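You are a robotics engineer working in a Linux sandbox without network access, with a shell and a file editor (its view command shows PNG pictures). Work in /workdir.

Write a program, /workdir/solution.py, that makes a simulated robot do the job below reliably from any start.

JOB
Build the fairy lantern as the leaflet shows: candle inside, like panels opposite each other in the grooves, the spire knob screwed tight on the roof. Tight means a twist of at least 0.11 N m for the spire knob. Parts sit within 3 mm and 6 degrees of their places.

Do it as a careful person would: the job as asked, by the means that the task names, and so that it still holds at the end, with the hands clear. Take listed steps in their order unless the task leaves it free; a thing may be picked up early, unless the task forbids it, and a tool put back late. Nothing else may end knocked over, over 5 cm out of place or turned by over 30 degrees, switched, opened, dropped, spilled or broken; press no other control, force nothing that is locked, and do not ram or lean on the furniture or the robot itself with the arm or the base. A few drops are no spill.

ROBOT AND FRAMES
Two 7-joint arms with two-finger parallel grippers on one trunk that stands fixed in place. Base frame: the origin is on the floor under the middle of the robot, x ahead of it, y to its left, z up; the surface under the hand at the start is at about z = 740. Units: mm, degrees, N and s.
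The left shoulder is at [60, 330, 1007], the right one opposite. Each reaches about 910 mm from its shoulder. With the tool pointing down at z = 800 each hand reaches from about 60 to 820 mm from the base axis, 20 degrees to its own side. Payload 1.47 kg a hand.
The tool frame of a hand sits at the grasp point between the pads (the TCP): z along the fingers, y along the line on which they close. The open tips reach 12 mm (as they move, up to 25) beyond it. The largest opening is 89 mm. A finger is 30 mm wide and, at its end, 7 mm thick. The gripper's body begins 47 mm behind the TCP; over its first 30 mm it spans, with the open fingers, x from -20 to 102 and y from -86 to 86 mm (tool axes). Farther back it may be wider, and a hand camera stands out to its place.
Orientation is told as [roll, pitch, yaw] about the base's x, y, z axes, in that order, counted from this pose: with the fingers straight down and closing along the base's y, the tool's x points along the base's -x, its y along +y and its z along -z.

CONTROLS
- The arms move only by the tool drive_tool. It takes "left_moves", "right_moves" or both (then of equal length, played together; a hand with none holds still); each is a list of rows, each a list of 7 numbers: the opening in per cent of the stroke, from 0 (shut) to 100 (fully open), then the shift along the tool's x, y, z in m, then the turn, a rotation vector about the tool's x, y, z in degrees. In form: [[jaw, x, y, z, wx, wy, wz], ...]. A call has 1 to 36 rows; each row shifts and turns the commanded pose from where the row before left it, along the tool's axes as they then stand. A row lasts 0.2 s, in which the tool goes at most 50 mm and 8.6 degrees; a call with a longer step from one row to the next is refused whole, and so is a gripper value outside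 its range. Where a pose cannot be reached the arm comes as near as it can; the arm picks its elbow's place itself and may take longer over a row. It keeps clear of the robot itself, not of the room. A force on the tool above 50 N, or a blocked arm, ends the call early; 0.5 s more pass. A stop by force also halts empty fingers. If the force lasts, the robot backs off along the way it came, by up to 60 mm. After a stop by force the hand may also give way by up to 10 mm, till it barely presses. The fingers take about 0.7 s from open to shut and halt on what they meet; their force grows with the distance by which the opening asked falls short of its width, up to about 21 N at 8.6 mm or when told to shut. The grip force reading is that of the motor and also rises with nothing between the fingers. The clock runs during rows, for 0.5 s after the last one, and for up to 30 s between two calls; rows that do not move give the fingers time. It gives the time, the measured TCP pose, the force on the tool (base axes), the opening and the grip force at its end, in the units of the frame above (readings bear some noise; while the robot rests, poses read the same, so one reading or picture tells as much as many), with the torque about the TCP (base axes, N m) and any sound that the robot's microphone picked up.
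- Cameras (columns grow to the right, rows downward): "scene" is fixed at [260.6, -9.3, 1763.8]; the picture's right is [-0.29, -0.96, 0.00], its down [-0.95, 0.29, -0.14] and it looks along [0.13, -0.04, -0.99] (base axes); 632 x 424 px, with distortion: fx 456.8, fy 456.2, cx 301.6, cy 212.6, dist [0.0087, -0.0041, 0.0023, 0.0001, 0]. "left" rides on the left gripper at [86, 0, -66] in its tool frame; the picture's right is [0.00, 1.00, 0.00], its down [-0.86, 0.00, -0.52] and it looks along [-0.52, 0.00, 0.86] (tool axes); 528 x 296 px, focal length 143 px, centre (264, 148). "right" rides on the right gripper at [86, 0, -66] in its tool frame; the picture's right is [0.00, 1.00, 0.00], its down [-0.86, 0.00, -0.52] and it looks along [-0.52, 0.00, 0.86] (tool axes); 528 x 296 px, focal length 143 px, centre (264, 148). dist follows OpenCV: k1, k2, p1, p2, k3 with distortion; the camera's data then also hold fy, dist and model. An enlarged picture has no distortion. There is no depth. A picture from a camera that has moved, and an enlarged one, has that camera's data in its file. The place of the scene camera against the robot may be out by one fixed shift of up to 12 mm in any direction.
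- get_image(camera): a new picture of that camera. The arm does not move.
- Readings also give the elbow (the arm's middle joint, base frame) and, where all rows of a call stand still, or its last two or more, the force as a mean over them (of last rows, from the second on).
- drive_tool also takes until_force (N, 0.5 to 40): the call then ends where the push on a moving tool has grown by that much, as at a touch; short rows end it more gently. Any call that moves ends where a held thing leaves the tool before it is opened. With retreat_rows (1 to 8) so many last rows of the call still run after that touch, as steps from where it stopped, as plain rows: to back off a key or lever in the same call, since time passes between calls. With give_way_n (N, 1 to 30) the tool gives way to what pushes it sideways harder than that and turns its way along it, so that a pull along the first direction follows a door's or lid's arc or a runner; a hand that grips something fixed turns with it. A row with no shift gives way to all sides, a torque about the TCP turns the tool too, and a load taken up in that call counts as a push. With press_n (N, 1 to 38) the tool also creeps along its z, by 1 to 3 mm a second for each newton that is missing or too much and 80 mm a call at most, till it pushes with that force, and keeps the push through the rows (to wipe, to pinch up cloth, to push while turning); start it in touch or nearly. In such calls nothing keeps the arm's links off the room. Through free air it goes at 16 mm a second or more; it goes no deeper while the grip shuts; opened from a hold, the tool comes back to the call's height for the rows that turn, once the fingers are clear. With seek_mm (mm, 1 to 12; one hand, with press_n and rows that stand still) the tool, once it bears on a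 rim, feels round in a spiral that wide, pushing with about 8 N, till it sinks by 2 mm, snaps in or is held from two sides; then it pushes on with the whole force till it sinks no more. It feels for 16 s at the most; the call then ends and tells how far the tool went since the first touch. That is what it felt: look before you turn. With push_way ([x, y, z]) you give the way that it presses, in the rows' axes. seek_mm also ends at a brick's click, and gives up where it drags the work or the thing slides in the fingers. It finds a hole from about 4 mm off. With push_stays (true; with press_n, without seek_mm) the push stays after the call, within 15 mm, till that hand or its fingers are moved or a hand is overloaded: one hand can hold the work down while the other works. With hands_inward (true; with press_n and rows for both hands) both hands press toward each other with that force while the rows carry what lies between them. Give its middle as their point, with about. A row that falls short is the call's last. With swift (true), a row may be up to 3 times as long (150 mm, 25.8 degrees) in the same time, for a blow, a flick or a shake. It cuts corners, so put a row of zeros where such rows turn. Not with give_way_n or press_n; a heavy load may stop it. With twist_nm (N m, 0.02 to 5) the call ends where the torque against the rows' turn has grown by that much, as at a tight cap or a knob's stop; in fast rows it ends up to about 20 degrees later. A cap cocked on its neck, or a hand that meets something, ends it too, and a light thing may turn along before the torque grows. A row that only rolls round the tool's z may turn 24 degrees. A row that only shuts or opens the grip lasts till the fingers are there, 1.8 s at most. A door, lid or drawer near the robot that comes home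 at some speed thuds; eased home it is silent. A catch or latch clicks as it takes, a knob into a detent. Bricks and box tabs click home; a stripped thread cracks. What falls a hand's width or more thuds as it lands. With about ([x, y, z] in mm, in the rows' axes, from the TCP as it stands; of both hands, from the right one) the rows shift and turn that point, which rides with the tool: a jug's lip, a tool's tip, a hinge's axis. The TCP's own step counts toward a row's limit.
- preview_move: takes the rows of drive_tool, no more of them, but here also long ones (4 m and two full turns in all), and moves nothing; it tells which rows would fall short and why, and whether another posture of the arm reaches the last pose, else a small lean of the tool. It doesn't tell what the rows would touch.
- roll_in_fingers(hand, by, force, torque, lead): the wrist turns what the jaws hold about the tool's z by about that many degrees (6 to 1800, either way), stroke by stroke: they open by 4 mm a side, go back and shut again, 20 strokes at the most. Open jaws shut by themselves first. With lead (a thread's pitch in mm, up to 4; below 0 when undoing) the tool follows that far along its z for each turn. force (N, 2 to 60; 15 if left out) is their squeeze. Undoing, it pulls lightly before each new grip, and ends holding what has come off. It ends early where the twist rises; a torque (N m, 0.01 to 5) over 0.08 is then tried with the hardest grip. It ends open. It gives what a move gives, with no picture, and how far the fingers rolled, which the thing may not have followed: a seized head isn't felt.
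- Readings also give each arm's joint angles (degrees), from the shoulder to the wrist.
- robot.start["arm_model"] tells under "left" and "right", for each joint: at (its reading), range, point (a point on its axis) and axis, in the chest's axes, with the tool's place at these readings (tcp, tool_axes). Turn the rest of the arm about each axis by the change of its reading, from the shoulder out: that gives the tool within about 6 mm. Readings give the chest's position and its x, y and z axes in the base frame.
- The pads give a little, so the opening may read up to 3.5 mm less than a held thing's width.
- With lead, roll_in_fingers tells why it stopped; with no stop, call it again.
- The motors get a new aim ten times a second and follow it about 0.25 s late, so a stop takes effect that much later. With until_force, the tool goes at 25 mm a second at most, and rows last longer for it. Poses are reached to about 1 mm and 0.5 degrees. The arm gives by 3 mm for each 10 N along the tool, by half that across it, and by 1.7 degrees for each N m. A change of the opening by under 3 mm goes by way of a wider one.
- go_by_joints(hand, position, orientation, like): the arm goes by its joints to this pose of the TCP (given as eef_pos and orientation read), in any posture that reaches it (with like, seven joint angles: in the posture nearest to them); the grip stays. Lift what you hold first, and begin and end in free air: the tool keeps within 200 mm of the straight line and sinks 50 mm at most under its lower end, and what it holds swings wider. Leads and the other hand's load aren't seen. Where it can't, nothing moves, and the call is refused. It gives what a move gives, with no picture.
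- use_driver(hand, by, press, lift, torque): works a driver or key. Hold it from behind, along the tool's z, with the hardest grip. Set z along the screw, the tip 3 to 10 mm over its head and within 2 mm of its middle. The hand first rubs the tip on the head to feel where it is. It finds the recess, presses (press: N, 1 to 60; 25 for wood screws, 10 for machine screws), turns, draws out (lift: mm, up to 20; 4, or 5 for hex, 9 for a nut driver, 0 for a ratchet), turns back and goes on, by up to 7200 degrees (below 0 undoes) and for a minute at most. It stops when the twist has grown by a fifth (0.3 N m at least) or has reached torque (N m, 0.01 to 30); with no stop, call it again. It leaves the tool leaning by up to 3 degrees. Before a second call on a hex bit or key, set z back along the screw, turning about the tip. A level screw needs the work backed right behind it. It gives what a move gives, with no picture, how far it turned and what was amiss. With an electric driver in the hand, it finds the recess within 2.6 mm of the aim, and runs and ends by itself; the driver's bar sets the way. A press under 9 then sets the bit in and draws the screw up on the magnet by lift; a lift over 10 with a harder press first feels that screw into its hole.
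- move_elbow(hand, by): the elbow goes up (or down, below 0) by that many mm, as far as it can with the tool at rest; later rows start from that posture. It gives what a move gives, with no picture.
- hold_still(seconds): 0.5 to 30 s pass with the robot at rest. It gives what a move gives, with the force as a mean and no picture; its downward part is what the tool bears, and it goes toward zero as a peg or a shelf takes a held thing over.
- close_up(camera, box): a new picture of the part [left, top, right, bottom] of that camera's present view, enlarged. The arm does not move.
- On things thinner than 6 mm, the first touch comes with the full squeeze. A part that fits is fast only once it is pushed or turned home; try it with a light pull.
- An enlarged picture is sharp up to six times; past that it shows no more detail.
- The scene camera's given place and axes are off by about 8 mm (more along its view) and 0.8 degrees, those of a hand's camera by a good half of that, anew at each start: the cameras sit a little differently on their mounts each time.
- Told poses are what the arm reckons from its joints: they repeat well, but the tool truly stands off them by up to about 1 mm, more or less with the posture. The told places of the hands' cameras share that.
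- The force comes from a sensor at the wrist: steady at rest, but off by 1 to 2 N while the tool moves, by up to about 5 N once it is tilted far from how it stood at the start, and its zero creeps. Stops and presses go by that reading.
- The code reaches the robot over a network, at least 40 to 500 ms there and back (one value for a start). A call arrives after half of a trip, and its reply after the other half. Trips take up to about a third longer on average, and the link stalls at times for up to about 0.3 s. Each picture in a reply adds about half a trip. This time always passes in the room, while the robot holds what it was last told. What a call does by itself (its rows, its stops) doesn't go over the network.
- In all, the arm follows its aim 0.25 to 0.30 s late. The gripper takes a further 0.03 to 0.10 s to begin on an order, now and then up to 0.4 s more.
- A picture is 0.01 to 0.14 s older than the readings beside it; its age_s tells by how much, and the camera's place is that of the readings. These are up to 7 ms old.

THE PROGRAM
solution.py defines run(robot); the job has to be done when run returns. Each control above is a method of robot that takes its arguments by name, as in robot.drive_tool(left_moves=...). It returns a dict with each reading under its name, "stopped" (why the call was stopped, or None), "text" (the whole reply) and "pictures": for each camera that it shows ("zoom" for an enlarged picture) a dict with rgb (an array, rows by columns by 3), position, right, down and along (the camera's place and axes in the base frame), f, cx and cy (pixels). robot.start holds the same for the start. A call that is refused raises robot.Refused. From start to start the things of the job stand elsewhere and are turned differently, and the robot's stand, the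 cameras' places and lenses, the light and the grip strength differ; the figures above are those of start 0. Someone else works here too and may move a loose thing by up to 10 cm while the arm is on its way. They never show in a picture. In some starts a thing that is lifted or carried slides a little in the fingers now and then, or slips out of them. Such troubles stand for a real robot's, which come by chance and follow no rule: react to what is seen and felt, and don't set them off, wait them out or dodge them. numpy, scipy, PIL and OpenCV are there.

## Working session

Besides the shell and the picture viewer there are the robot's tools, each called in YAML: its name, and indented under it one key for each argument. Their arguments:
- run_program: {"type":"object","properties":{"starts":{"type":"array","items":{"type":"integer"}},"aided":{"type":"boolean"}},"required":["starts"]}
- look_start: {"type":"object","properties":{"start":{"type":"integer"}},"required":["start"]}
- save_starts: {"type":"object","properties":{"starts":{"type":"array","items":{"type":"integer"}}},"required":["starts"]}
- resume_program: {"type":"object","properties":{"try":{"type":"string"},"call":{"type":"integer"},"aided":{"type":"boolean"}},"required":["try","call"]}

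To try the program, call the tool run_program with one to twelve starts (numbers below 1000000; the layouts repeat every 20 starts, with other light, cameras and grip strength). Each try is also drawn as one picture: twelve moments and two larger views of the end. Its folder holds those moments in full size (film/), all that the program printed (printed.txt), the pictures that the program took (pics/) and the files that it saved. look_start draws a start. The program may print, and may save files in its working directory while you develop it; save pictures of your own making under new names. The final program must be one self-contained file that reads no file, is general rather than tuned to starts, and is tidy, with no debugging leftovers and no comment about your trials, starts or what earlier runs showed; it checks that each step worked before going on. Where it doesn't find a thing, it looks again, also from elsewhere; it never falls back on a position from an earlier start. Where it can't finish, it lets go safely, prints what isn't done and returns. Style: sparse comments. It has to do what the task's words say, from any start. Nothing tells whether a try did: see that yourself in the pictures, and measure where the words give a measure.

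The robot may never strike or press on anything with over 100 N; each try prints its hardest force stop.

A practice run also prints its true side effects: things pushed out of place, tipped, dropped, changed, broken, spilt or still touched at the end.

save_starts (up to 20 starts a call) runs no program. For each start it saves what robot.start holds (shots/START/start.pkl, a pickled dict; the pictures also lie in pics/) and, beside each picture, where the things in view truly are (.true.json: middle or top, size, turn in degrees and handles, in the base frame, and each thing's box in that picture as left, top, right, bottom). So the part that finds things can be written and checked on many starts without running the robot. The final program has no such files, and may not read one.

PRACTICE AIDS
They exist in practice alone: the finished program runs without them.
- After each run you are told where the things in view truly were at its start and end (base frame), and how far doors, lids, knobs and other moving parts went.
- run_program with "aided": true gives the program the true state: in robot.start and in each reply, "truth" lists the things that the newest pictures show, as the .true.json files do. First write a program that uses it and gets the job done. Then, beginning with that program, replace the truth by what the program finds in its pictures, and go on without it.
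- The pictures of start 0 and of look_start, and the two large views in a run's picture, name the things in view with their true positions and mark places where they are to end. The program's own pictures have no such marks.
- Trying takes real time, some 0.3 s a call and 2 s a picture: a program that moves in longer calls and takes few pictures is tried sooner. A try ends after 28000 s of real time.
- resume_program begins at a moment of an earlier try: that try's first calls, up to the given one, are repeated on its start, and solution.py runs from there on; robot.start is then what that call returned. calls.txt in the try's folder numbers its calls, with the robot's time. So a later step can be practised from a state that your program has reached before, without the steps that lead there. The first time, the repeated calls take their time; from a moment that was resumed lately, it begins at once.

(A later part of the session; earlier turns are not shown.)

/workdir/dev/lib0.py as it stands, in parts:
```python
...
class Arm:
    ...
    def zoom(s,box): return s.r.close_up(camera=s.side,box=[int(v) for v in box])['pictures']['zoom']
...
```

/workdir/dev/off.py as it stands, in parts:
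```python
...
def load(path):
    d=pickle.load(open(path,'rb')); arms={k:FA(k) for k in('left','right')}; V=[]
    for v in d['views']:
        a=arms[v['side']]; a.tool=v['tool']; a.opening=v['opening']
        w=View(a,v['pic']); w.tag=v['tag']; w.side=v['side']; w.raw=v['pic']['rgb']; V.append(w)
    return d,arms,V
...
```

run_program:
  starts: [2200,2203,2206,2208,2211,2212,2213,2215,2219,2202,2216,2207]

```text
start 2200: the program ran to its end; ended at 875 s after 393 calls; force stops 0; side effects: none; picture: runs/060_start2200/film.png
truly, at the start (base frame, mm): electric candle middle [289.0, -199.0, 777.0], turned -52.0 degrees; grooved post middle [330.0, 145.0, 813.0], turned -90.0 degrees; grooved post middle [400.0, 145.0, 813.0], turned -90.0 degrees; grooved post middle [470.0, 145.0, 813.0], turned -90.0 degrees; grooved post middle [540.0, 145.0, 813.0], turned -90.0 degrees; moon panel middle [327.0, 247.0, 803.0], turned -90.0 degrees; star panel middle [397.0, 247.0, 803.0], turned -90.0 degrees; moon panel middle [537.0, 247.0, 803.0], turned -90.0 degrees; star panel middle [467.0, 247.0, 803.0], turned -90.0 degrees; lantern roof middle [531.0, -205.0, 785.0], turned 75.0 degrees; spire knob middle [475.0, -333.0, 770.0], turned -38.0 degrees; purple t-shirt middle [625.0, 494.0, 775.0], its own corners (two of the hem, then the upper outer ends) [[668.0, 494.0, 745.0], [625.0, 510.0, 745.0], [576.0, 574.0, 745.0], [636.0, 388.0, 747.0]], the middle of its top edge [575.0, 469.0, 745.0], 20% lying open; shirt basket middle [620.0, 490.0, 765.0], turned -90.0 degrees; lantern base middle [445.0, -15.0, 761.0], turned -90.0 degrees; lantern project board middle [435.0, -15.0, 754.0], turned -90.0 degrees; lantern leaflet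 middle [774.0, 67.0, 873.0], turned -82.0 degrees
truly, at the end (base frame, mm): grooved post middle [403.0, 29.0, 821.0], turned -90.0 degrees; grooved post middle [402.0, -57.0, 821.0], turned -2.0 degrees; grooved post middle [488.0, -58.0, 821.0], turned 90.0 degrees; grooved post middle [489.0, 28.0, 821.0], turned -92.0 degrees; moon panel middle [488.0, -15.0, 820.0], turned -92.0 degrees; star panel middle [444.0, -58.0, 820.0], turned -2.0 degrees; moon panel middle [402.0, -14.0, 820.0], turned -92.0 degrees; star panel middle [446.0, 28.0, 820.0], turned -1.0 degrees; lantern roof middle [445.0, -15.0, 905.0], turned -2.0 degrees; spire knob middle [445.0, -15.0, 950.0], turned 60.0 degrees; green t-shirt middle [615.0, -524.0, 775.0], its own corners (two of the hem, then the upper outer ends) [[572.0, -524.0, 745.0], [615.0, -540.0, 745.0], [664.0, -604.0, 745.0], [604.0, -418.0, 747.0]], the middle of its top edge [665.0, -499.0, 745.0], 20% lying open; shirt basket middle [620.0, -520.0, 765.0], turned -90.0 degrees; purple t-shirt middle [625.0, 494.0, 775.0], its own corners (two of the hem, then the upper outer ends) [[668.0, 494.0, 745.0], [625.0, 510.0, 745.0], [576.0, 574.0, 745.0], [636.0, 388.0, 747.0]], the middle of its top edge [575.0, 469.0, 745.0], 20% lying open; shirt basket middle [620.0, 490.0, 765.0], turned -90.0 degrees
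The lantern is built.

start 2203: the program ran to its end; ended at 792 s after 384 calls; force stops 0; side effects: none; picture: runs/060_start2203/film.png
truly, at the start (base frame, mm): electric candle middle [308.0, -177.0, 777.0], turned -80.0 degrees; grooved post middle [330.0, 95.0, 813.0], turned -90.0 degrees; grooved post middle [400.0, 95.0, 813.0], turned -90.0 degrees; grooved post middle [470.0, 95.0, 813.0], turned -90.0 degrees; grooved post middle [540.0, 95.0, 813.0], turned -90.0 degrees; moon panel middle [327.0, 197.0, 803.0], turned -90.0 degrees; star panel middle [397.0, 197.0, 803.0], turned -90.0 degrees; moon panel middle [537.0, 197.0, 803.0], turned -90.0 degrees; star panel middle [467.0, 197.0, 803.0], turned -90.0 degrees; lantern roof middle [460.0, -337.0, 785.0], turned 103.0 degrees; spire knob middle [258.0, -158.0, 759.0], turned 14.0 degrees; lantern base middle [445.0, -65.0, 761.0], turned -90.0 degrees; lantern project board middle [435.0, -65.0, 754.0], turned -90.0 degrees; lantern leaflet middle [770.0, -100.0, 873.0], turned -84.0 degrees; purple t-shirt middle [625.0, 444.0, 775.0], its own corners (two of the hem, then the upper outer ends) [[668.0, 444.0, 745.0], [625.0, 460.0, 745.0], [576.0, 524.0, 745.0], [636.0, 338.0, 747.0]], the middle of its top edge [575.0, 419.0, 745.0], 20% lying open; shirt basket middle [620.0, 440.0, 765.0], turned -90.0 degrees
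truly, at the end (base frame, mm): electric candle middle [445.0, -65.0, 791.0], turned 160.0 degrees; grooved post middle [403.0, -22.0, 821.0], turned -91.0 degrees; grooved post middle [402.0, -108.0, 821.0], turned -1.0 degrees; grooved post middle [489.0, -23.0, 821.0], turned -91.0 degrees; grooved post middle [488.0, -109.0, 821.0], turned 179.0 degrees; moon panel middle [402.0, -64.0, 820.0], turned 89.0 degrees; star panel middle [446.0, -22.0, 820.0], turned -1.0 degrees; moon panel middle [489.0, -66.0, 820.0], turned -91.0 degrees; star panel middle [445.0, -108.0, 820.0], turned -1.0 degrees; lantern roof middle [445.0, -65.0, 905.0], turned -91.0 degrees; spire knob middle [445.0, -65.0, 950.0], turned -63.0 degrees; green t-shirt middle [615.0, -574.0, 775.0], its own corners (two of the hem, then the upper outer ends) [[572.0, -574.0, 745.0], [615.0, -590.0, 745.0], [664.0, -654.0, 745.0], [604.0, -468.0, 747.0]], the middle of its top edge [665.0, -549.0, 745.0], 20% lying open; shirt basket middle [620.0, -570.0, 765.0], turned -90.0 degrees; purple t-shirt middle [625.0, 444.0, 775.0], its own corners (two of the hem, then the upper outer ends) [[668.0, 444.0, 745.0], [625.0, 460.0, 745.0], [576.0, 524.0, 745.0], [636.0, 338.0, 747.0]], the middle of its top edge [575.0, 419.0, 745.0], 20% lying open; shirt basket middle [620.0, 440.0, 765.0], turned -90.0 degrees
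The lantern is built.

start 2206: the program ran to its end; ended at 819 s after 405 calls; force stops 0; side effects: none; picture: runs/060_start2206/film.png
truly, at the start (base frame, mm): electric candle middle [172.0, 216.0, 758.0], turned 83.0 degrees; grooved post middle [280.0, 245.0, 813.0], turned -90.0 degrees; grooved post middle [350.0, 245.0, 813.0], turned -90.0 degrees; grooved post middle [420.0, 245.0, 813.0], turned -90.0 degrees; grooved post middle [490.0, 245.0, 813.0], turned -90.0 degrees; moon panel middle [277.0, 347.0, 803.0], turned -90.0 degrees; star panel middle [347.0, 347.0, 803.0], turned -90.0 degrees; moon panel middle [487.0, 347.0, 803.0], turned -90.0 degrees; star panel middle [417.0, 347.0, 803.0], turned -90.0 degrees; lantern roof middle [471.0, -150.0, 785.0], turned 126.0 degrees; spire knob middle [206.0, 141.0, 762.0], turned -121.0 degrees; green t-shirt middle [565.0, -424.0, 775.0], its own corners (two of the hem, then the upper outer ends) [[522.0, -424.0, 745.0], [565.0, -440.0, 745.0], [614.0, -504.0, 745.0], [554.0, -318.0, 747.0]], the middle of its top edge [615.0, -399.0, 745.0], 20% lying open; shirt basket middle [570.0, -420.0, 765.0], turned -90.0 degrees; purple t-shirt middle [575.0, 594.0, 775.0], its own corners (two of the hem, then the upper outer ends) [[618.0, 594.0, 745.0], [575.0, 610.0, 745.0], [526.0, 674.0, 745.0], [586.0, 488.0, 747.0]], the middle of its top edge [525.0, 569.0, 745.0], 20% lying open; shirt basket middle [570.0, 590.0, 765.0], turned -90.0 degrees; folded teal t-shirt middle [830.0, -380.0, 771.0], turned -89.0 degrees
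truly, at the end (base frame, mm): grooved post middle [352.0, 43.0, 821.0], turned -91.0 degrees; grooved post middle [438.0, 42.0, 821.0], turned 89.0 degrees; grooved post middle [439.0, 128.0, 821.0], turned -91.0 degrees; grooved post middle [352.0, 129.0, 821.0], turned -91.0 degrees; moon panel middle [352.0, 86.0, 820.0], turned -91.0 degrees; star panel middle [396.0, 129.0, 820.0], turned -1.0 degrees; moon panel middle [438.0, 85.0, 820.0], turned 89.0 degrees; star panel middle [394.0, 42.0, 820.0], turned -1.0 degrees; lantern roof middle [395.0, 85.0, 905.0], turned 88.0 degrees; spire knob middle [395.0, 85.0, 950.0], turned 64.0 degrees; green t-shirt middle [565.0, -424.0, 775.0], its own corners (two of the hem, then the upper outer ends) [[522.0, -424.0, 745.0], [565.0, -440.0, 745.0], [614.0, -504.0, 745.0], [554.0, -318.0, 747.0]], the middle of its top edge [615.0, -399.0, 745.0], 20% lying open; purple t-shirt middle [575.0, 594.0, 775.0], its own corners (two of the hem, then the upper outer ends) [[618.0, 594.0, 745.0], [575.0, 610.0, 745.0], [526.0, 674.0, 745.0], [586.0, 488.0, 747.0]], the middle of its top edge [525.0, 569.0, 745.0], 20% lying open; shirt basket middle [570.0, -420.0, 765.0], turned -90.0 degrees; shirt basket middle [570.0, 590.0, 765.0], turned -90.0 degrees; folded teal t-shirt middle [830.0, -380.0, 771.0], turned -89.0 degrees
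The lantern is built.

start 2208: the program ran to its end; ended at 1056 s after 425 calls; force stops 0; side effects: none; picture: runs/060_start2208/film.png
truly, at the start (base frame, mm): electric candle middle [558.0, 73.0, 777.0], turned 99.0 degrees; grooved post middle [330.0, 195.0, 813.0], turned -90.0 degrees; grooved post middle [400.0, 195.0, 813.0], turned -90.0 degrees; grooved post middle [470.0, 195.0, 813.0], turned -90.0 degrees; grooved post middle [540.0, 195.0, 813.0], turned -90.0 degrees; moon panel middle [327.0, 297.0, 803.0], turned -90.0 degrees; star panel middle [397.0, 297.0, 803.0], turned -90.0 degrees; moon panel middle [537.0, 297.0, 803.0], turned -90.0 degrees; star panel middle [467.0, 297.0, 803.0], turned -90.0 degrees; lantern roof middle [348.0, -236.0, 785.0], turned 152.0 degrees; spire knob middle [576.0, -51.0, 770.0], turned 95.0 degrees; lantern base middle [445.0, 35.0, 761.0], turned -90.0 degrees; lantern project board middle [435.0, 35.0, 754.0], turned -90.0 degrees; lantern leaflet middle [714.0, -61.0, 873.0], turned -88.0 degrees; purple t-shirt middle [625.0, 544.0, 775.0], its own corners (two of the hem, then the upper outer ends) [[668.0, 544.0, 745.0], [625.0, 560.0, 745.0], [576.0, 624.0, 745.0], [636.0, 438.0, 747.0]], the middle of its top edge [575.0, 519.0, 745.0], 20% lying open; shirt basket middle [620.0, 540.0, 765.0], turned -90.0 degrees
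truly, at the end (base frame, mm): electric candle middle [445.0, 34.0, 791.0], turned -111.0 degrees; grooved post middle [403.0, 79.0, 821.0], turned -90.0 degrees; grooved post middle [401.0, -7.0, 821.0], turned -1.0 degrees; grooved post middle [488.0, -8.0, 821.0], turned 90.0 degrees; grooved post middle [489.0, 78.0, 821.0], turned -91.0 degrees; moon panel middle [402.0, 36.0, 820.0], turned -91.0 degrees; star panel middle [444.0, -8.0, 820.0], turned -1.0 degrees; moon panel middle [488.0, 35.0, 820.0], turned 89.0 degrees; star panel middle [446.0, 79.0, 820.0], turned -1.0 degrees; lantern roof middle [445.0, 35.0, 905.0], turned 89.0 degrees; spire knob middle [445.0, 35.0, 950.0], turned -171.0 degrees; green t-shirt middle [615.0, -474.0, 775.0], its own corners (two of the hem, then the upper outer ends) [[572.0, -474.0, 745.0], [615.0, -490.0, 745.0], [664.0, -554.0, 745.0], [604.0, -368.0, 747.0]], the middle of its top edge [665.0, -449.0, 745.0], 20% lying open; shirt basket middle [620.0, -470.0, 765.0], turned -90.0 degrees; purple t-shirt middle [625.0, 544.0, 775.0], its own corners (two of the hem, then the upper outer ends) [[668.0, 544.0, 745.0], [625.0, 560.0, 745.0], [576.0, 624.0, 745.0], [636.0, 438.0, 747.0]], the middle of its top edge [575.0, 519.0, 745.0], 20% lying open; shirt basket middle [620.0, 540.0, 765.0], turned -90.0 degrees
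Trying again: a spire knob slipped out of the fingers.
The lantern is built.

start 2211: the program ran to its end; ended at 1100 s after 468 calls; force stops 0; side effects: none; picture: runs/060_start2211/film.png
truly, at the start (base frame, mm): electric candle middle [553.0, -150.0, 777.0], turned 96.0 degrees; grooved post middle [330.0, 45.0, 813.0], turned -90.0 degrees; grooved post middle [400.0, 45.0, 813.0], turned -90.0 degrees; grooved post middle [470.0, 45.0, 813.0], turned -90.0 degrees; grooved post middle [540.0, 45.0, 813.0], turned -90.0 degrees; moon panel middle [327.0, 147.0, 803.0], turned -90.0 degrees; star panel middle [397.0, 147.0, 803.0], turned -90.0 degrees; moon panel middle [537.0, 147.0, 803.0], turned -90.0 degrees; star panel middle [467.0, 147.0, 803.0], turned -90.0 degrees; lantern roof middle [345.0, -422.0, 785.0], turned -97.0 degrees; spire knob middle [320.0, -152.0, 770.0], turned 178.0 degrees; purple t-shirt middle [625.0, 394.0, 775.0], its own corners (two of the hem, then the upper outer ends) [[668.0, 394.0, 745.0], [625.0, 410.0, 745.0], [576.0, 474.0, 745.0], [636.0, 288.0, 747.0]], the middle of its top edge [574.0, 370.0, 745.0], 20% lying open; lantern base middle [445.0, -115.0, 761.0], turned -90.0 degrees; shirt basket middle [620.0, 390.0, 765.0], turned -90.0 degrees; lantern project board middle [435.0, -115.0, 754.0], turned -90.0 degrees
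truly, at the end (base frame, mm): electric candle middle [445.0, -116.0, 791.0], turned 155.0 degrees; grooved post middle [488.0, -159.0, 821.0], turned 179.0 degrees; grooved post middle [489.0, -73.0, 821.0], turned -91.0 degrees; grooved post middle [403.0, -71.0, 821.0], turned -91.0 degrees; grooved post middle [402.0, -157.0, 821.0], turned -1.0 degrees; moon panel middle [402.0, -114.0, 820.0], turned -92.0 degrees; star panel middle [447.0, -72.0, 820.0], turned -2.0 degrees; moon panel middle [488.0, -116.0, 820.0], turned -92.0 degrees; star panel middle [444.0, -158.0, 820.0], turned 178.0 degrees; lantern roof middle [445.0, -115.0, 905.0], turned -92.0 degrees; spire knob middle [445.0, -115.0, 950.0], turned -90.0 degrees; green t-shirt middle [616.0, -624.0, 775.0], its own corners (two of the hem, then the upper outer ends) [[572.0, -624.0, 745.0], [615.0, -640.0, 745.0], [664.0, -704.0, 745.0], [605.0, -518.0, 747.0]], the middle of its top edge [666.0, -599.0, 745.0], 20% lying open; shirt basket middle [620.0, -620.0, 765.0], turned -90.0 degrees; purple t-shirt middle [625.0, 394.0, 775.0], its own corners (two of the hem, then the upper outer ends) [[668.0, 394.0, 745.0], [625.0, 410.0, 745.0], [576.0, 474.0, 745.0], [636.0, 288.0, 747.0]], the middle of its top edge [574.0, 370.0, 745.0], 20% lying open
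Trying again: a star panel slipped out of the fingers.
Trying again: a spire knob was not gripped well.
The lantern is built.

start 2212: the program ran to its end; ended at 867 s after 414 calls; force stops 0; side effects: none; picture: runs/060_start2212/film.png
truly, at the start (base frame, mm): electric candle middle [327.0, 103.0, 758.0], turned -88.0 degrees; grooved post middle [430.0, 95.0, 813.0], turned -90.0 degrees; grooved post middle [500.0, 95.0, 813.0], turned -90.0 degrees; grooved post middle [570.0, 95.0, 813.0], turned -90.0 degrees; grooved post middle [640.0, 95.0, 813.0], turned -90.0 degrees; moon panel middle [427.0, 197.0, 803.0], turned -90.0 degrees; star panel middle [497.0, 197.0, 803.0], turned -90.0 degrees; moon panel middle [637.0, 197.0, 803.0], turned -90.0 degrees; star panel middle [567.0, 197.0, 803.0], turned -90.0 degrees; lantern roof middle [580.0, -340.0, 785.0], turned 175.0 degrees; spire knob middle [652.0, -152.0, 770.0], turned -128.0 degrees; lantern base middle [545.0, -65.0, 761.0], turned -90.0 degrees; lantern project board middle [535.0, -65.0, 754.0], turned -90.0 degrees
truly, at the end (base frame, mm): electric candle middle [546.0, -65.0, 791.0], turned -94.0 degrees; grooved post middle [503.0, -21.0, 821.0], turned -2.0 degrees; grooved post middle [589.0, -23.0, 821.0], turned -91.0 degrees; grooved post middle [502.0, -107.0, 821.0], turned -1.0 degrees; grooved post middle [588.0, -109.0, 821.0], turned 88.0 degrees; moon panel middle [588.0, -66.0, 820.0], turned -92.0 degrees; star panel middle [547.0, -22.0, 820.0], turned -2.0 degrees; moon panel middle [502.0, -64.0, 820.0], turned 88.0 degrees; star panel middle [545.0, -108.0, 820.0], turned -2.0 degrees; lantern roof middle [545.0, -65.0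, 905.0], turned -2.0 degrees; spire knob middle [545.0, -65.0, 950.0], turned 18.0 degrees; green t-shirt middle [716.0, -574.0, 775.0], its own corners (two of the hem, then the upper outer ends) [[672.0, -574.0, 745.0], [715.0, -590.0, 745.0], [764.0, -654.0, 745.0], [705.0, -468.0, 747.0]], the middle of its top edge [766.0, -549.0, 745.0], 20% lying open; shirt basket middle [720.0, -570.0, 765.0], turned -90.0 degrees
The lantern is built.

start 2213: the program ran to its end; ended at 806 s after 396 calls; force stops 0; side effects: none; picture: runs/060_start2213/film.png
truly, at the start (base frame, mm): electric candle middle [303.0, 31.0, 766.0], turned 122.0 degrees; grooved post middle [380.0, 195.0, 813.0], turned -90.0 degrees; grooved post middle [450.0, 195.0, 813.0], turned -90.0 degrees; grooved post middle [520.0, 195.0, 813.0], turned -90.0 degrees; grooved post middle [590.0, 195.0, 813.0], turned -90.0 degrees; moon panel middle [377.0, 297.0, 803.0], turned -90.0 degrees; star panel middle [447.0, 297.0, 803.0], turned -90.0 degrees; moon panel middle [587.0, 297.0, 803.0], turned -90.0 degrees; star panel middle [517.0, 297.0, 803.0], turned -90.0 degrees; lantern roof middle [504.0, -165.0, 785.0], turned 140.0 degrees; spire knob middle [290.0, -165.0, 759.0], turned -99.0 degrees; lantern base middle [495.0, 35.0, 761.0], turned -90.0 degrees; lantern project board middle [485.0, 35.0, 754.0], turned -90.0 degrees; lantern leaflet middle [801.0, -74.0, 873.0], turned -92.0 degrees; purple t-shirt middle [675.0, 544.0, 775.0], its own corners (two of the hem, then the upper outer ends) [[718.0, 544.0, 745.0], [675.0, 560.0, 745.0], [626.0, 624.0, 745.0], [686.0, 438.0, 747.0]], the middle of its top edge [625.0, 519.0, 745.0], 20% lying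 open; shirt basket middle [670.0, 540.0, 765.0], turned -90.0 degrees
truly, at the end (base frame, mm): electric candle middle [496.0, 35.0, 791.0], turned 32.0 degrees; grooved post middle [452.0, -8.0, 821.0], turned 88.0 degrees; grooved post middle [453.0, 78.0, 821.0], turned -91.0 degrees; grooved post middle [539.0, 77.0, 821.0], turned -92.0 degrees; grooved post middle [538.0, -9.0, 821.0], turned 89.0 degrees; moon panel middle [453.0, 36.0, 820.0], turned 88.0 degrees; star panel middle [495.0, -8.0, 820.0], turned -2.0 degrees; moon panel middle [538.0, 34.0, 820.0], turned -92.0 degrees; star panel middle [497.0, 78.0, 820.0], turned -2.0 degrees; lantern roof middle [495.0, 35.0, 905.0], turned 178.0 degrees; spire knob middle [495.0, 35.0, 950.0], turned 15.0 degrees; green t-shirt middle [665.0, -474.0, 775.0], its own corners (two of the hem, then the upper outer ends) [[622.0, -474.0, 745.0], [665.0, -490.0, 745.0], [714.0, -554.0, 745.0], [654.0, -368.0, 747.0]], the middle of its top edge [715.0, -449.0, 745.0], 20% lying open; shirt basket middle [670.0, -470.0, 765.0], turned -90.0 degrees; purple t-shirt middle [675.0, 544.0, 775.0], its own corners (two of the hem, then the upper outer ends) [[718.0, 544.0, 745.0], [675.0, 560.0, 745.0], [626.0, 624.0, 745.0], [686.0, 438.0, 747.0]], the middle of its top edge [625.0, 519.0, 745.0], 20% lying open; shirt basket middle [670.0, 540.0, 765.0], turned -90.0 degrees
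The lantern is built.

start 2215: the program ran to its end; ended at 885 s after 420 calls; force stops 0; side effects: none; picture: runs/060_start2215/film.png
truly, at the start (base frame, mm): electric candle middle [250.0, 37.0, 771.0], turned -63.0 degrees; grooved post middle [330.0, 145.0, 813.0], turned -90.0 degrees; grooved post middle [400.0, 145.0, 813.0], turned -90.0 degrees; grooved post middle [470.0, 145.0, 813.0], turned -90.0 degrees; grooved post middle [540.0, 145.0, 813.0], turned -90.0 degrees; moon panel middle [327.0, 247.0, 803.0], turned -90.0 degrees; star panel middle [397.0, 247.0, 803.0], turned -90.0 degrees; moon panel middle [537.0, 247.0, 803.0], turned -90.0 degrees; star panel middle [467.0, 247.0, 803.0], turned -90.0 degrees; lantern roof middle [552.0, -167.0, 785.0], turned 89.0 degrees; spire knob middle [463.0, -269.0, 770.0], turned 156.0 degrees; lantern base middle [445.0, -15.0, 761.0], turned -90.0 degrees; lantern project board middle [435.0, -15.0, 754.0], turned -90.0 degrees; lantern leaflet middle [752.0, 30.0, 873.0], turned -83.0 degrees; purple t-shirt middle [625.0, 494.0, 775.0], its own corners (two of the hem, then the upper outer ends) [[668.0, 494.0, 745.0], [625.0, 510.0, 745.0], [576.0, 574.0, 745.0], [635.0, 388.0, 747.0]], the middle of its top edge [574.0, 470.0, 745.0], 20% lying open; shirt basket middle [620.0, 490.0, 765.0], turned -90.0 degrees
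truly, at the end (base frame, mm): electric candle middle [445.0, -15.0, 791.0], turned -147.0 degrees; grooved post middle [403.0, 29.0, 821.0], turned -91.0 degrees; grooved post middle [402.0, -57.0, 821.0], turned 0.0 degrees; grooved post middle [488.0, 28.0, 821.0], turned -91.0 degrees; grooved post middle [488.0, -58.0, 821.0], turned 89.0 degrees; moon panel middle [402.0, -14.0, 820.0], turned -91.0 degrees; star panel middle [444.0, -59.0, 820.0], turned -1.0 degrees; moon panel middle [488.0, -16.0, 820.0], turned 89.0 degrees; star panel middle [446.0, 28.0, 820.0], turned -1.0 degrees; lantern roof middle [445.0, -15.0, 905.0], turned -92.0 degrees; spire knob middle [445.0, -15.0, 950.0], turned -106.0 degrees; green t-shirt middle [616.0, -524.0, 775.0], its own corners (two of the hem, then the upper outer ends) [[572.0, -524.0, 745.0], [615.0, -540.0, 745.0], [664.0, -604.0, 745.0], [605.0, -418.0, 747.0]], the middle of its top edge [666.0, -499.0, 745.0], 20% lying open; shirt basket middle [620.0, -520.0, 765.0], turned -90.0 degrees; purple t-shirt middle [625.0, 494.0, 775.0], its own corners (two of the hem, then the upper outer ends) [[668.0, 494.0, 745.0], [625.0, 510.0, 745.0], [576.0, 574.0, 745.0], [635.0, 388.0, 747.0]], the middle of its top edge [574.0, 470.0, 745.0], 20% lying open; shirt basket middle [620.0, 490.0, 765.0], turned -90.0 degrees
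The lantern is built.

start 2219: the program ran to its end; ended at 808 s after 386 calls; force stops 0; side effects: none; picture: runs/060_start2219/film.png
truly, at the start (base frame, mm): electric candle middle [381.0, 83.0, 777.0], turned 179.0 degrees; grooved post middle [380.0, 145.0, 813.0], turned -90.0 degrees; grooved post middle [450.0, 145.0, 813.0], turned -90.0 degrees; grooved post middle [520.0, 145.0, 813.0], turned -90.0 degrees; grooved post middle [590.0, 145.0, 813.0], turned -90.0 degrees; moon panel middle [377.0, 247.0, 803.0], turned -90.0 degrees; star panel middle [447.0, 247.0, 803.0], turned -90.0 degrees; moon panel middle [587.0, 247.0, 803.0], turned -90.0 degrees; star panel middle [517.0, 247.0, 803.0], turned -90.0 degrees; lantern roof middle [484.0, -274.0, 785.0], turned -6.0 degrees; spire knob middle [446.0, -145.0, 770.0], turned -179.0 degrees; lantern base middle [495.0, -15.0, 761.0], turned -90.0 degrees; lantern project board middle [485.0, -15.0, 754.0], turned -90.0 degrees; lantern leaflet middle [790.0, 110.0, 873.0], turned -90.0 degrees
truly, at the end (base frame, mm): electric candle middle [496.0, -15.0, 791.0], turned -91.0 degrees; grooved post middle [453.0, 29.0, 821.0], turned -1.0 degrees; grooved post middle [539.0, 28.0, 821.0], turned -90.0 degrees; grooved post middle [538.0, -58.0, 821.0], turned 88.0 degrees; grooved post middle [452.0, -57.0, 821.0], turned 0.0 degrees; moon panel middle [538.0, -16.0, 820.0], turned -91.0 degrees; star panel middle [496.0, 28.0, 820.0], turned -2.0 degrees; moon panel middle [452.0, -14.0, 820.0], turned -91.0 degrees; star panel middle [494.0, -58.0, 820.0], turned -1.0 degrees; lantern roof middle [495.0, -15.0, 905.0], turned -2.0 degrees; spire knob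 middle [495.0, -15.0, 950.0], turned 95.0 degrees; green t-shirt middle [666.0, -524.0, 775.0], its own corners (two of the hem, then the upper outer ends) [[622.0, -524.0, 745.0], [665.0, -540.0, 745.0], [714.0, -604.0, 745.0], [655.0, -418.0, 747.0]], the middle of its top edge [716.0, -499.0, 745.0], 20% lying open; shirt basket middle [670.0, -520.0, 765.0], turned -90.0 degrees; purple t-shirt middle [675.0, 494.0, 775.0], its own corners (two of the hem, then the upper outer ends) [[718.0, 494.0, 745.0], [675.0, 510.0, 745.0], [626.0, 574.0, 745.0], [685.0, 388.0, 747.0]], the middle of its top edge [624.0, 470.0, 745.0], 20% lying open; shirt basket middle [670.0, 490.0, 765.0], turned -90.0 degrees
The lantern is built.

start 2202: the program ran to its end; ended at 825 s after 382 calls; force stops 0; side effects: none; picture: runs/060_start2202/film.png
truly, at the start (base frame, mm): electric candle middle [299.0, 29.0, 777.0], turned -106.0 degrees; grooved post middle [330.0, 95.0, 813.0], turned -90.0 degrees; grooved post middle [400.0, 95.0, 813.0], turned -90.0 degrees; grooved post middle [470.0, 95.0, 813.0], turned -90.0 degrees; grooved post middle [540.0, 95.0, 813.0], turned -90.0 degrees; moon panel middle [327.0, 197.0, 803.0], turned -90.0 degrees; star panel middle [397.0, 197.0, 803.0], turned -90.0 degrees; moon panel middle [537.0, 197.0, 803.0], turned -90.0 degrees; star panel middle [467.0, 197.0, 803.0], turned -90.0 degrees; lantern roof middle [472.0, -247.0, 785.0], turned 8.0 degrees; spire knob middle [362.0, -234.0, 770.0], turned 146.0 degrees; lantern base middle [445.0, -65.0, 761.0], turned -90.0 degrees; lantern project board middle [435.0, -65.0, 754.0], turned -90.0 degrees; lantern leaflet middle [766.0, -50.0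, 873.0], turned -75.0 degrees; purple t-shirt middle [625.0, 444.0, 775.0], its own corners (two of the hem, then the upper outer ends) [[668.0, 444.0, 745.0], [625.0, 460.0, 745.0], [576.0, 524.0, 745.0], [636.0, 338.0, 747.0]], the middle of its top edge [574.0, 420.0, 745.0], 20% lying open; shirt basket middle [620.0, 440.0, 765.0], turned -90.0 degrees
truly, at the end (base frame, mm): electric candle middle [445.0, -65.0, 791.0], turned -136.0 degrees; grooved post middle [402.0, -22.0, 821.0], turned -91.0 degrees; grooved post middle [402.0, -108.0, 821.0], turned -1.0 degrees; grooved post middle [488.0, -22.0, 821.0], turned -91.0 degrees; grooved post middle [487.0, -108.0, 821.0], turned 179.0 degrees; moon panel middle [402.0, -64.0, 820.0], turned 89.0 degrees; star panel middle [446.0, -22.0, 820.0], turned -1.0 degrees; moon panel middle [488.0, -66.0, 820.0], turned -91.0 degrees; star panel middle [444.0, -108.0, 820.0], turned 0.0 degrees; lantern roof middle [445.0, -65.0, 905.0], turned 179.0 degrees; spire knob middle [445.0, -65.0, 950.0], turned -61.0 degrees; green t-shirt middle [616.0, -574.0, 775.0], its own corners (two of the hem, then the upper outer ends) [[572.0, -574.0, 745.0], [615.0, -590.0, 745.0], [664.0, -654.0, 745.0], [605.0, -468.0, 747.0]], the middle of its top edge [666.0, -549.0, 745.0], 20% lying open; shirt basket middle [620.0, -570.0, 765.0], turned -90.0 degrees; purple t-shirt middle [625.0, 444.0, 775.0], its own corners (two of the hem, then the upper outer ends) [[668.0, 444.0, 745.0], [625.0, 460.0, 745.0], [576.0, 524.0, 745.0], [636.0, 338.0, 747.0]], the middle of its top edge [574.0, 420.0, 745.0], 20% lying open; shirt basket middle [620.0, 440.0, 765.0], turned -90.0 degrees
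The lantern is built.

start 2216: the program ran to its end; ended at 952 s after 461 calls; force stops 0; side effects: none; picture: runs/060_start2216/film.png
truly, at the start (base frame, mm): electric candle middle [327.0, -96.0, 758.0], turned -87.0 degrees; grooved post middle [430.0, 45.0, 813.0], turned -90.0 degrees; grooved post middle [500.0, 45.0, 813.0], turned -90.0 degrees; grooved post middle [570.0, 45.0, 813.0], turned -90.0 degrees; grooved post middle [640.0, 45.0, 813.0], turned -90.0 degrees; moon panel middle [427.0, 147.0, 803.0], turned -90.0 degrees; star panel middle [497.0, 147.0, 803.0], turned -90.0 degrees; moon panel middle [637.0, 147.0, 803.0], turned -90.0 degrees; star panel middle [567.0, 147.0, 803.0], turned -90.0 degrees; lantern roof middle [621.0, -359.0, 785.0], turned -116.0 degrees; spire knob middle [356.0, -260.0, 762.0], turned -95.0 degrees; lantern base middle [545.0, -115.0, 761.0], turned -90.0 degrees; lantern project board middle [535.0, -115.0, 754.0], turned -90.0 degrees; lantern leaflet middle [838.0, -204.0, 873.0], turned -96.0 degrees
truly, at the end (base frame, mm): electric candle middle [546.0, -115.0, 791.0], turned 94.0 degrees; grooved post middle [588.0, -158.0, 821.0], turned 89.0 degrees; grooved post middle [589.0, -72.0, 821.0], turned -91.0 degrees; grooved post middle [502.0, -157.0, 821.0], turned -1.0 degrees; grooved post middle [503.0, -71.0, 821.0], turned -91.0 degrees; moon panel middle [588.0, -116.0, 820.0], turned 89.0 degrees; star panel middle [546.0, -72.0, 820.0], turned -1.0 degrees; moon panel middle [502.0, -114.0, 820.0], turned -91.0 degrees; star panel middle [545.0, -158.0, 820.0], turned -1.0 degrees; lantern roof middle [545.0, -115.0, 905.0], turned 88.0 degrees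; spire knob middle [545.0, -115.0, 950.0], turned -19.0 degrees; green t-shirt middle [716.0, -624.0, 775.0], its own corners (two of the hem, then the upper outer ends) [[672.0, -624.0, 745.0], [715.0, -640.0, 745.0], [764.0, -704.0, 745.0], [705.0, -518.0, 747.0]], the middle of its top edge [766.0, -599.0, 745.0], 20% lying open; shirt basket middle [720.0, -620.0, 765.0], turned -90.0 degrees
Trying again: a spire knob was not gripped well.
The lantern is built.

start 2207: the program ran to its end; ended at 877 s after 431 calls; force stops 0; side effects: none; picture: runs/060_start2207/film.png
truly, at the start (base frame, mm): electric candle middle [394.0, -226.0, 777.0], turned -172.0 degrees; grooved post middle [330.0, 95.0, 813.0], turned -90.0 degrees; grooved post middle [400.0, 95.0, 813.0], turned -90.0 degrees; grooved post middle [470.0, 95.0, 813.0], turned -90.0 degrees; grooved post middle [540.0, 95.0, 813.0], turned -90.0 degrees; moon panel middle [327.0, 197.0, 803.0], turned -90.0 degrees; star panel middle [397.0, 197.0, 803.0], turned -90.0 degrees; moon panel middle [537.0, 197.0, 803.0], turned -90.0 degrees; star panel middle [467.0, 197.0, 803.0], turned -90.0 degrees; lantern roof middle [393.0, -366.0, 785.0], turned -54.0 degrees; spire knob middle [244.0, -227.0, 759.0], turned -175.0 degrees; lantern base middle [445.0, -65.0, 761.0], turned -90.0 degrees; purple t-shirt middle [625.0, 444.0, 775.0], its own corners (two of the hem, then the upper outer ends) [[668.0, 444.0, 745.0], [625.0, 460.0, 745.0], [576.0, 524.0, 745.0], [636.0, 338.0, 747.0]], the middle of its top edge [574.0, 420.0, 745.0], 20% lying open; lantern project board middle [435.0, -65.0, 754.0], turned -90.0 degrees; shirt basket middle [620.0, 440.0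, 765.0], turned -90.0 degrees; lantern leaflet middle [769.0, -85.0, 873.0], turned -91.0 degrees
truly, at the end (base frame, mm): grooved post middle [402.0, -21.0, 821.0], turned -91.0 degrees; grooved post middle [402.0, -107.0, 821.0], turned -1.0 degrees; grooved post middle [488.0, -22.0, 821.0], turned -91.0 degrees; grooved post middle [488.0, -108.0, 821.0], turned 179.0 degrees; moon panel middle [402.0, -64.0, 820.0], turned 89.0 degrees; star panel middle [446.0, -22.0, 820.0], turned -1.0 degrees; moon panel middle [488.0, -65.0, 820.0], turned -91.0 degrees; star panel middle [444.0, -108.0, 820.0], turned -1.0 degrees; lantern roof middle [445.0, -65.0, 905.0], turned 178.0 degrees; spire knob middle [445.0, -65.0, 950.0], turned -36.0 degrees; green t-shirt middle [616.0, -574.0, 775.0], its own corners (two of the hem, then the upper outer ends) [[572.0, -574.0, 745.0], [615.0, -590.0, 745.0], [664.0, -654.0, 745.0], [605.0, -468.0, 747.0]], the middle of its top edge [666.0, -549.0, 745.0], 20% lying open; shirt basket middle [620.0, -570.0, 765.0], turned -90.0 degrees; purple t-shirt middle [625.0, 444.0, 775.0], its own corners (two of the hem, then the upper outer ends) [[668.0, 444.0, 745.0], [625.0, 460.0, 745.0], [576.0, 524.0, 745.0], [636.0, 338.0, 747.0]], the middle of its top edge [574.0, 420.0, 745.0], 20% lying open; shirt basket middle [620.0, 440.0, 765.0], turned -90.0 degrees
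Trying again: a spire knob slipped out of the fingers.
The lantern is built.
```

```bash
cd /workdir; ls runs/060_start2216 runs/060_start2216/film; ls runs/060_start2216/pics | wc -l; sed -n '300,312p' runs/060_start2216/calls.txt | cut -c1-220; tail -14 runs/060_start2216/calls.txt | cut -c1-200; ls runs/060_start2216/pics | grep png | tail -32 | tr '\n' ' '
```

```text
runs/060_start2216:
calls.txt
film
film.png
pics
printed.txt
solution.py

runs/060_start2216/film:
00_0s.png
01_24s.png
02_64s.png
03_90s.png
04_161s.png
05_205s.png
06_296s.png
07_372s.png
08_534s.png
09_668s.png
10_883s.png
11_952s.png
210
300 587.5 s go_by_joints
301 588.7 s drive_tool
302 588.8 s close_up
303 591.8 s drive_tool
304 591.9 s close_up
305 594.8 s drive_tool
306 594.9 s close_up
307 595.8 s drive_tool
308 599.0 s drive_tool
309 600.4 s drive_tool
310 601.8 s drive_tool
311 607.8 s drive_tool
312 607.9 s close_up
448 932.7 s drive_tool
449 933.5 s drive_tool
450 934.7 s drive_tool
451 935.5 s drive_tool
452 936.7 s drive_tool
453 937.5 s drive_tool
454 938.7 s drive_tool
455 940.3 s drive_tool
456 942.9 s drive_tool
457 943.0 s close_up
458 946.0 s drive_tool
459 946.1 s close_up
460 950.8 s go_by_joints
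461 952.0 s drive_tool
308_zoom.png 310_zoom.png 314_zoom.png 316_zoom.png 320_zoom.png 326_zoom.png 328_zoom.png 335_zoom.png 338_zoom.png 343_zoom.png 345_zoom.png 347_zoom.png 354_zoom.png 360_zoom.png 362_zoom.png 365_zoom.png 368_zoom.png 370_zoom.png 380_zoom.png 383_zoom.png 387_zoom.png 394_zoom.png 396_zoom.png 400_zoom.png 403_zoom.png 405_zoom.png 408_zoom.png 410_zoom.png 414_zoom.png 420_zoom.png 507_zoom.png 509_zoom.png 
```

View /workdir/runs/060_start2207/film.png

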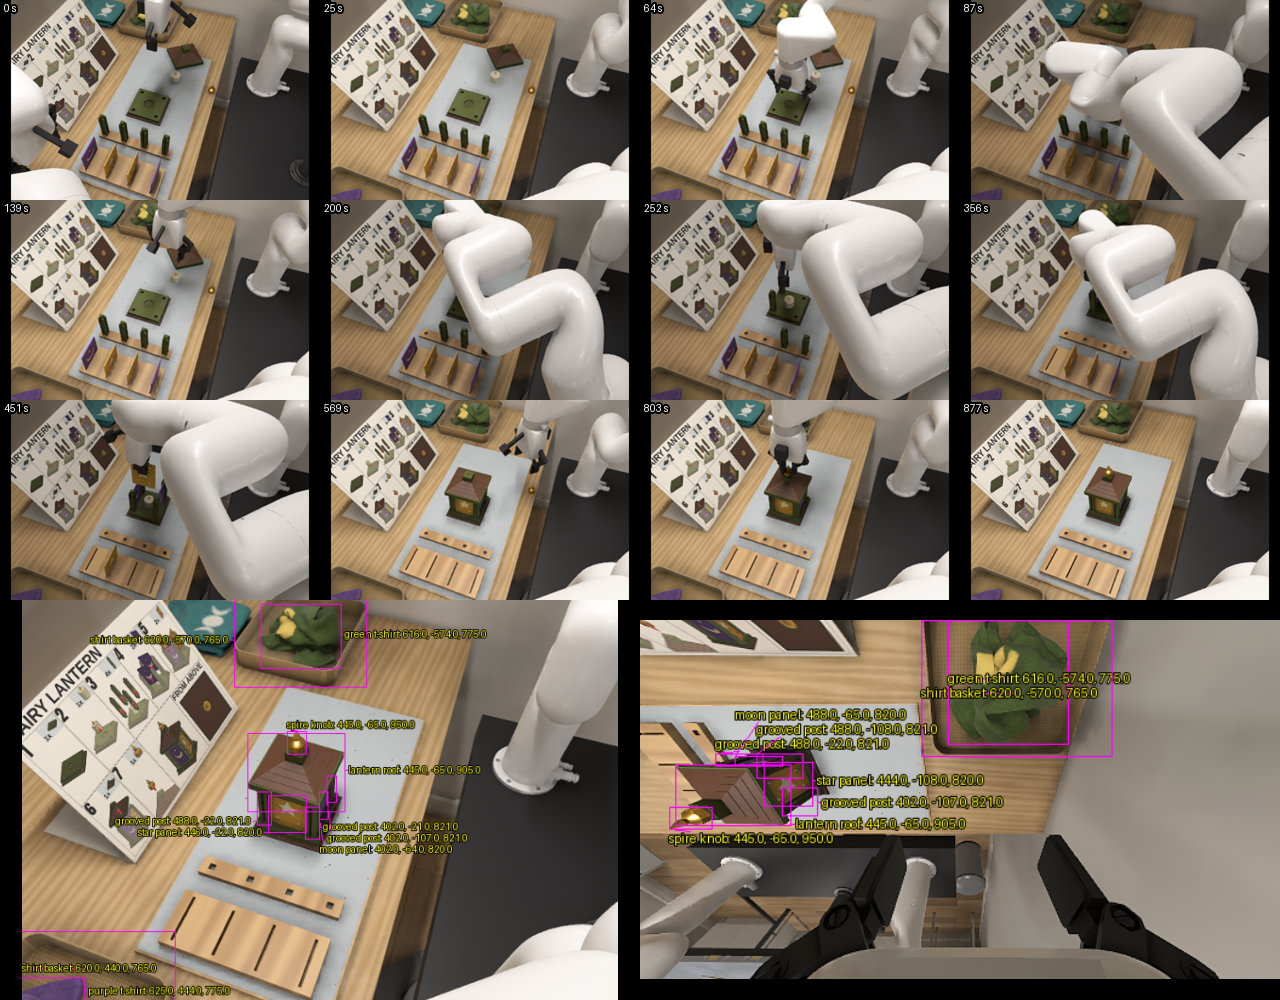

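```bash
cd /workdir; cat > /tmp/v.py <<'EOF'
import cv2,glob,numpy as np,sys
def pics(run): return sorted(glob.glob(f'/workdir/runs/060_start{run}/pics/*zoom.png'))
def row(fs):
    ims=[]
    for f in fs:
        im=cv2.resize(cv2.imread(f),(264,148),interpolation=cv2.INTER_AREA)
        cv2.putText(im,f.split('start')[1][:4]+' '+f.split('/')[-1][:3],(3,12),0,0.4,(0,255,255),1); ims.append(im)
    return np.hstack(ims)
R=[]
for run,a in ((2200,-20),(2206,-20),(2207,-29)): R.append(row(pics(run)[a:a+7]))
for run in (2211,2216):
    p=pics(run); R.append(row(p[-21:-14])); R.append(row(p[-14:-7]))
cv2.imwrite('/tmp/m1.png',np.vstack(R))
EOF
python3 /tmp/v.py
```

```text
(no output)
```

View /tmp/m1.png

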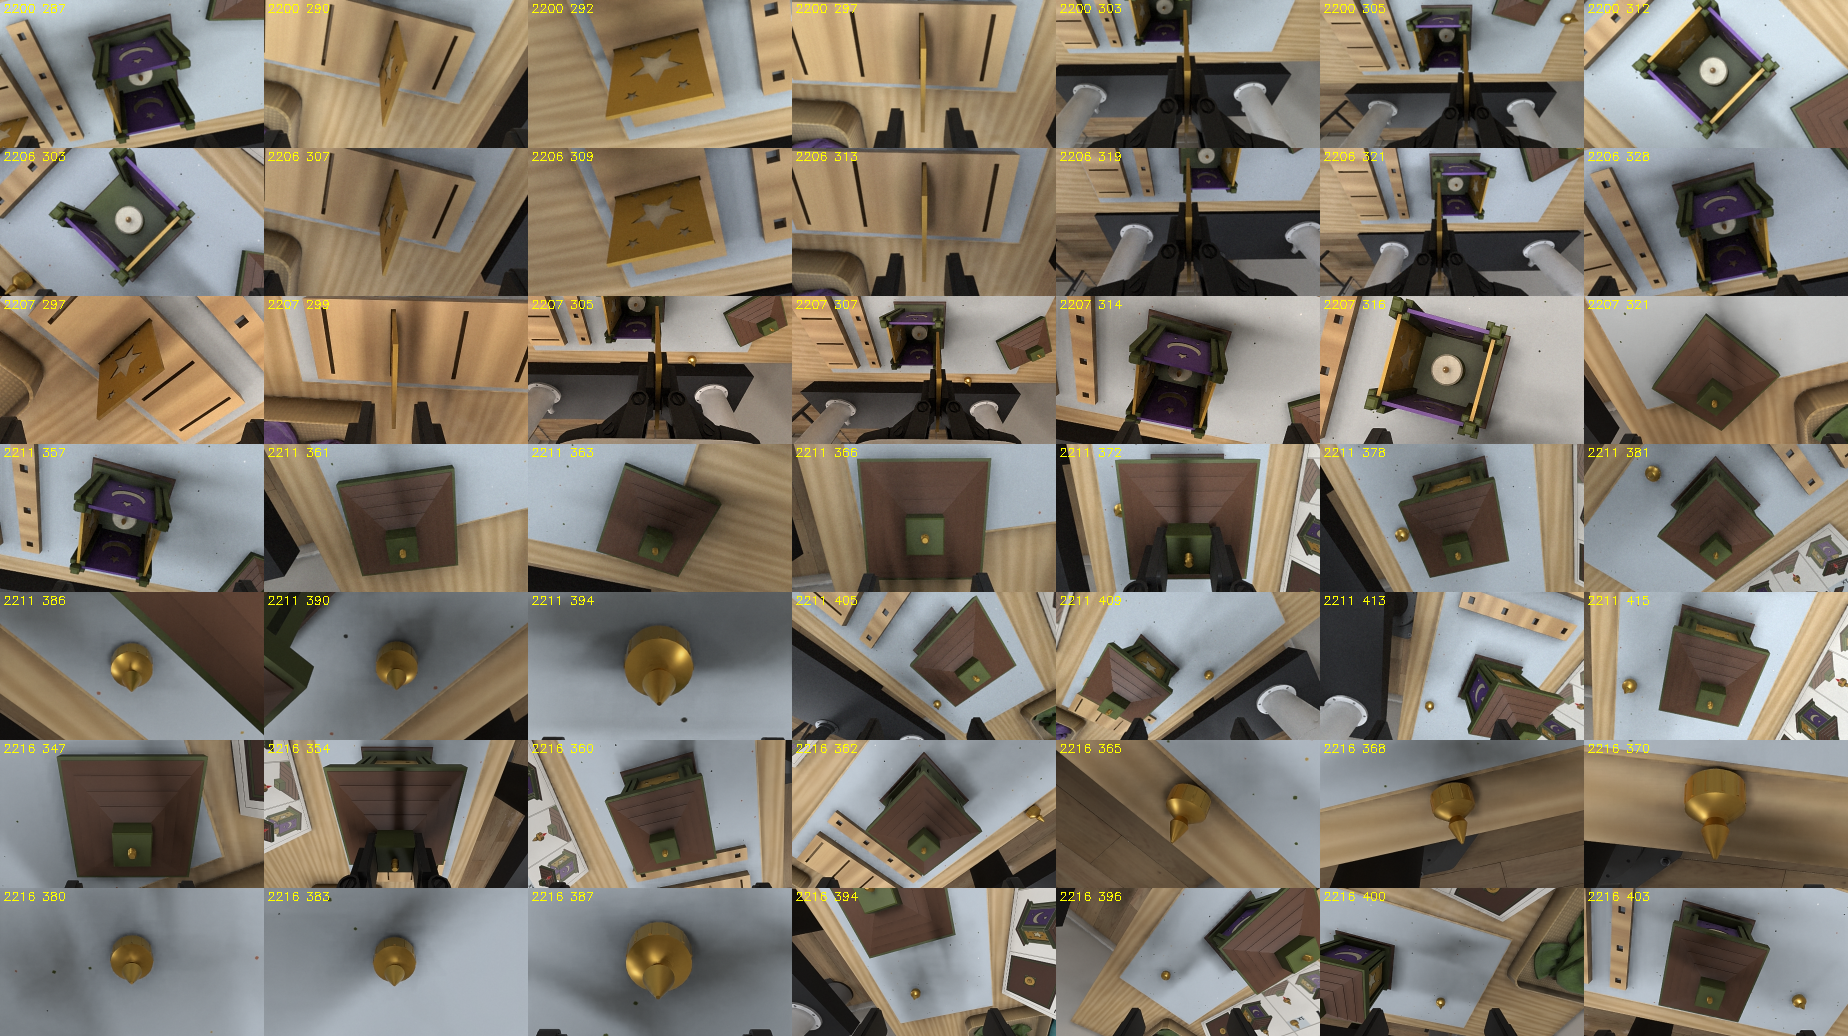

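```bash
cd /workdir; cmp solution.py runs/060_start2216/solution.py && echo same; python3 - <<'EOF'
import json,glob,numpy as np
for run,first in ((2211,386),(2216,380)):
    for f in sorted(glob.glob(f'runs/060_start{run}/pics/*zoom.json')):
        n=int(f.split('/')[-1][:3])
        if n<first: continue
        d=json.load(open(f))
        if d['f']<600: continue
        p=np.array(d['position']); ray=np.array(d['along'])+(264-d['cx'])/d['f']*np.array(d['right'])+(148-d['cy'])/d['f']*np.array(d['down'])
        print(run,n,(p+ray*(770-p[2])/ray[2]).round())
EOF
```

```text
same
2211 386 [ 326. -151.  770.]
2211 390 [ 319. -157.  770.]
2211 394 [ 315. -148.  770.]
2211 422 [ 313. -229.  770.]
2211 424 [ 310. -233.  770.]
2211 426 [ 309. -231.  770.]
2216 380 [ 546. -301.  770.]
2216 383 [ 542. -302.  770.]
2216 387 [ 550. -301.  770.]
2216 408 [ 477. -325.  770.]
2216 410 [ 480. -326.  770.]
2216 414 [ 474. -324.  770.]
```

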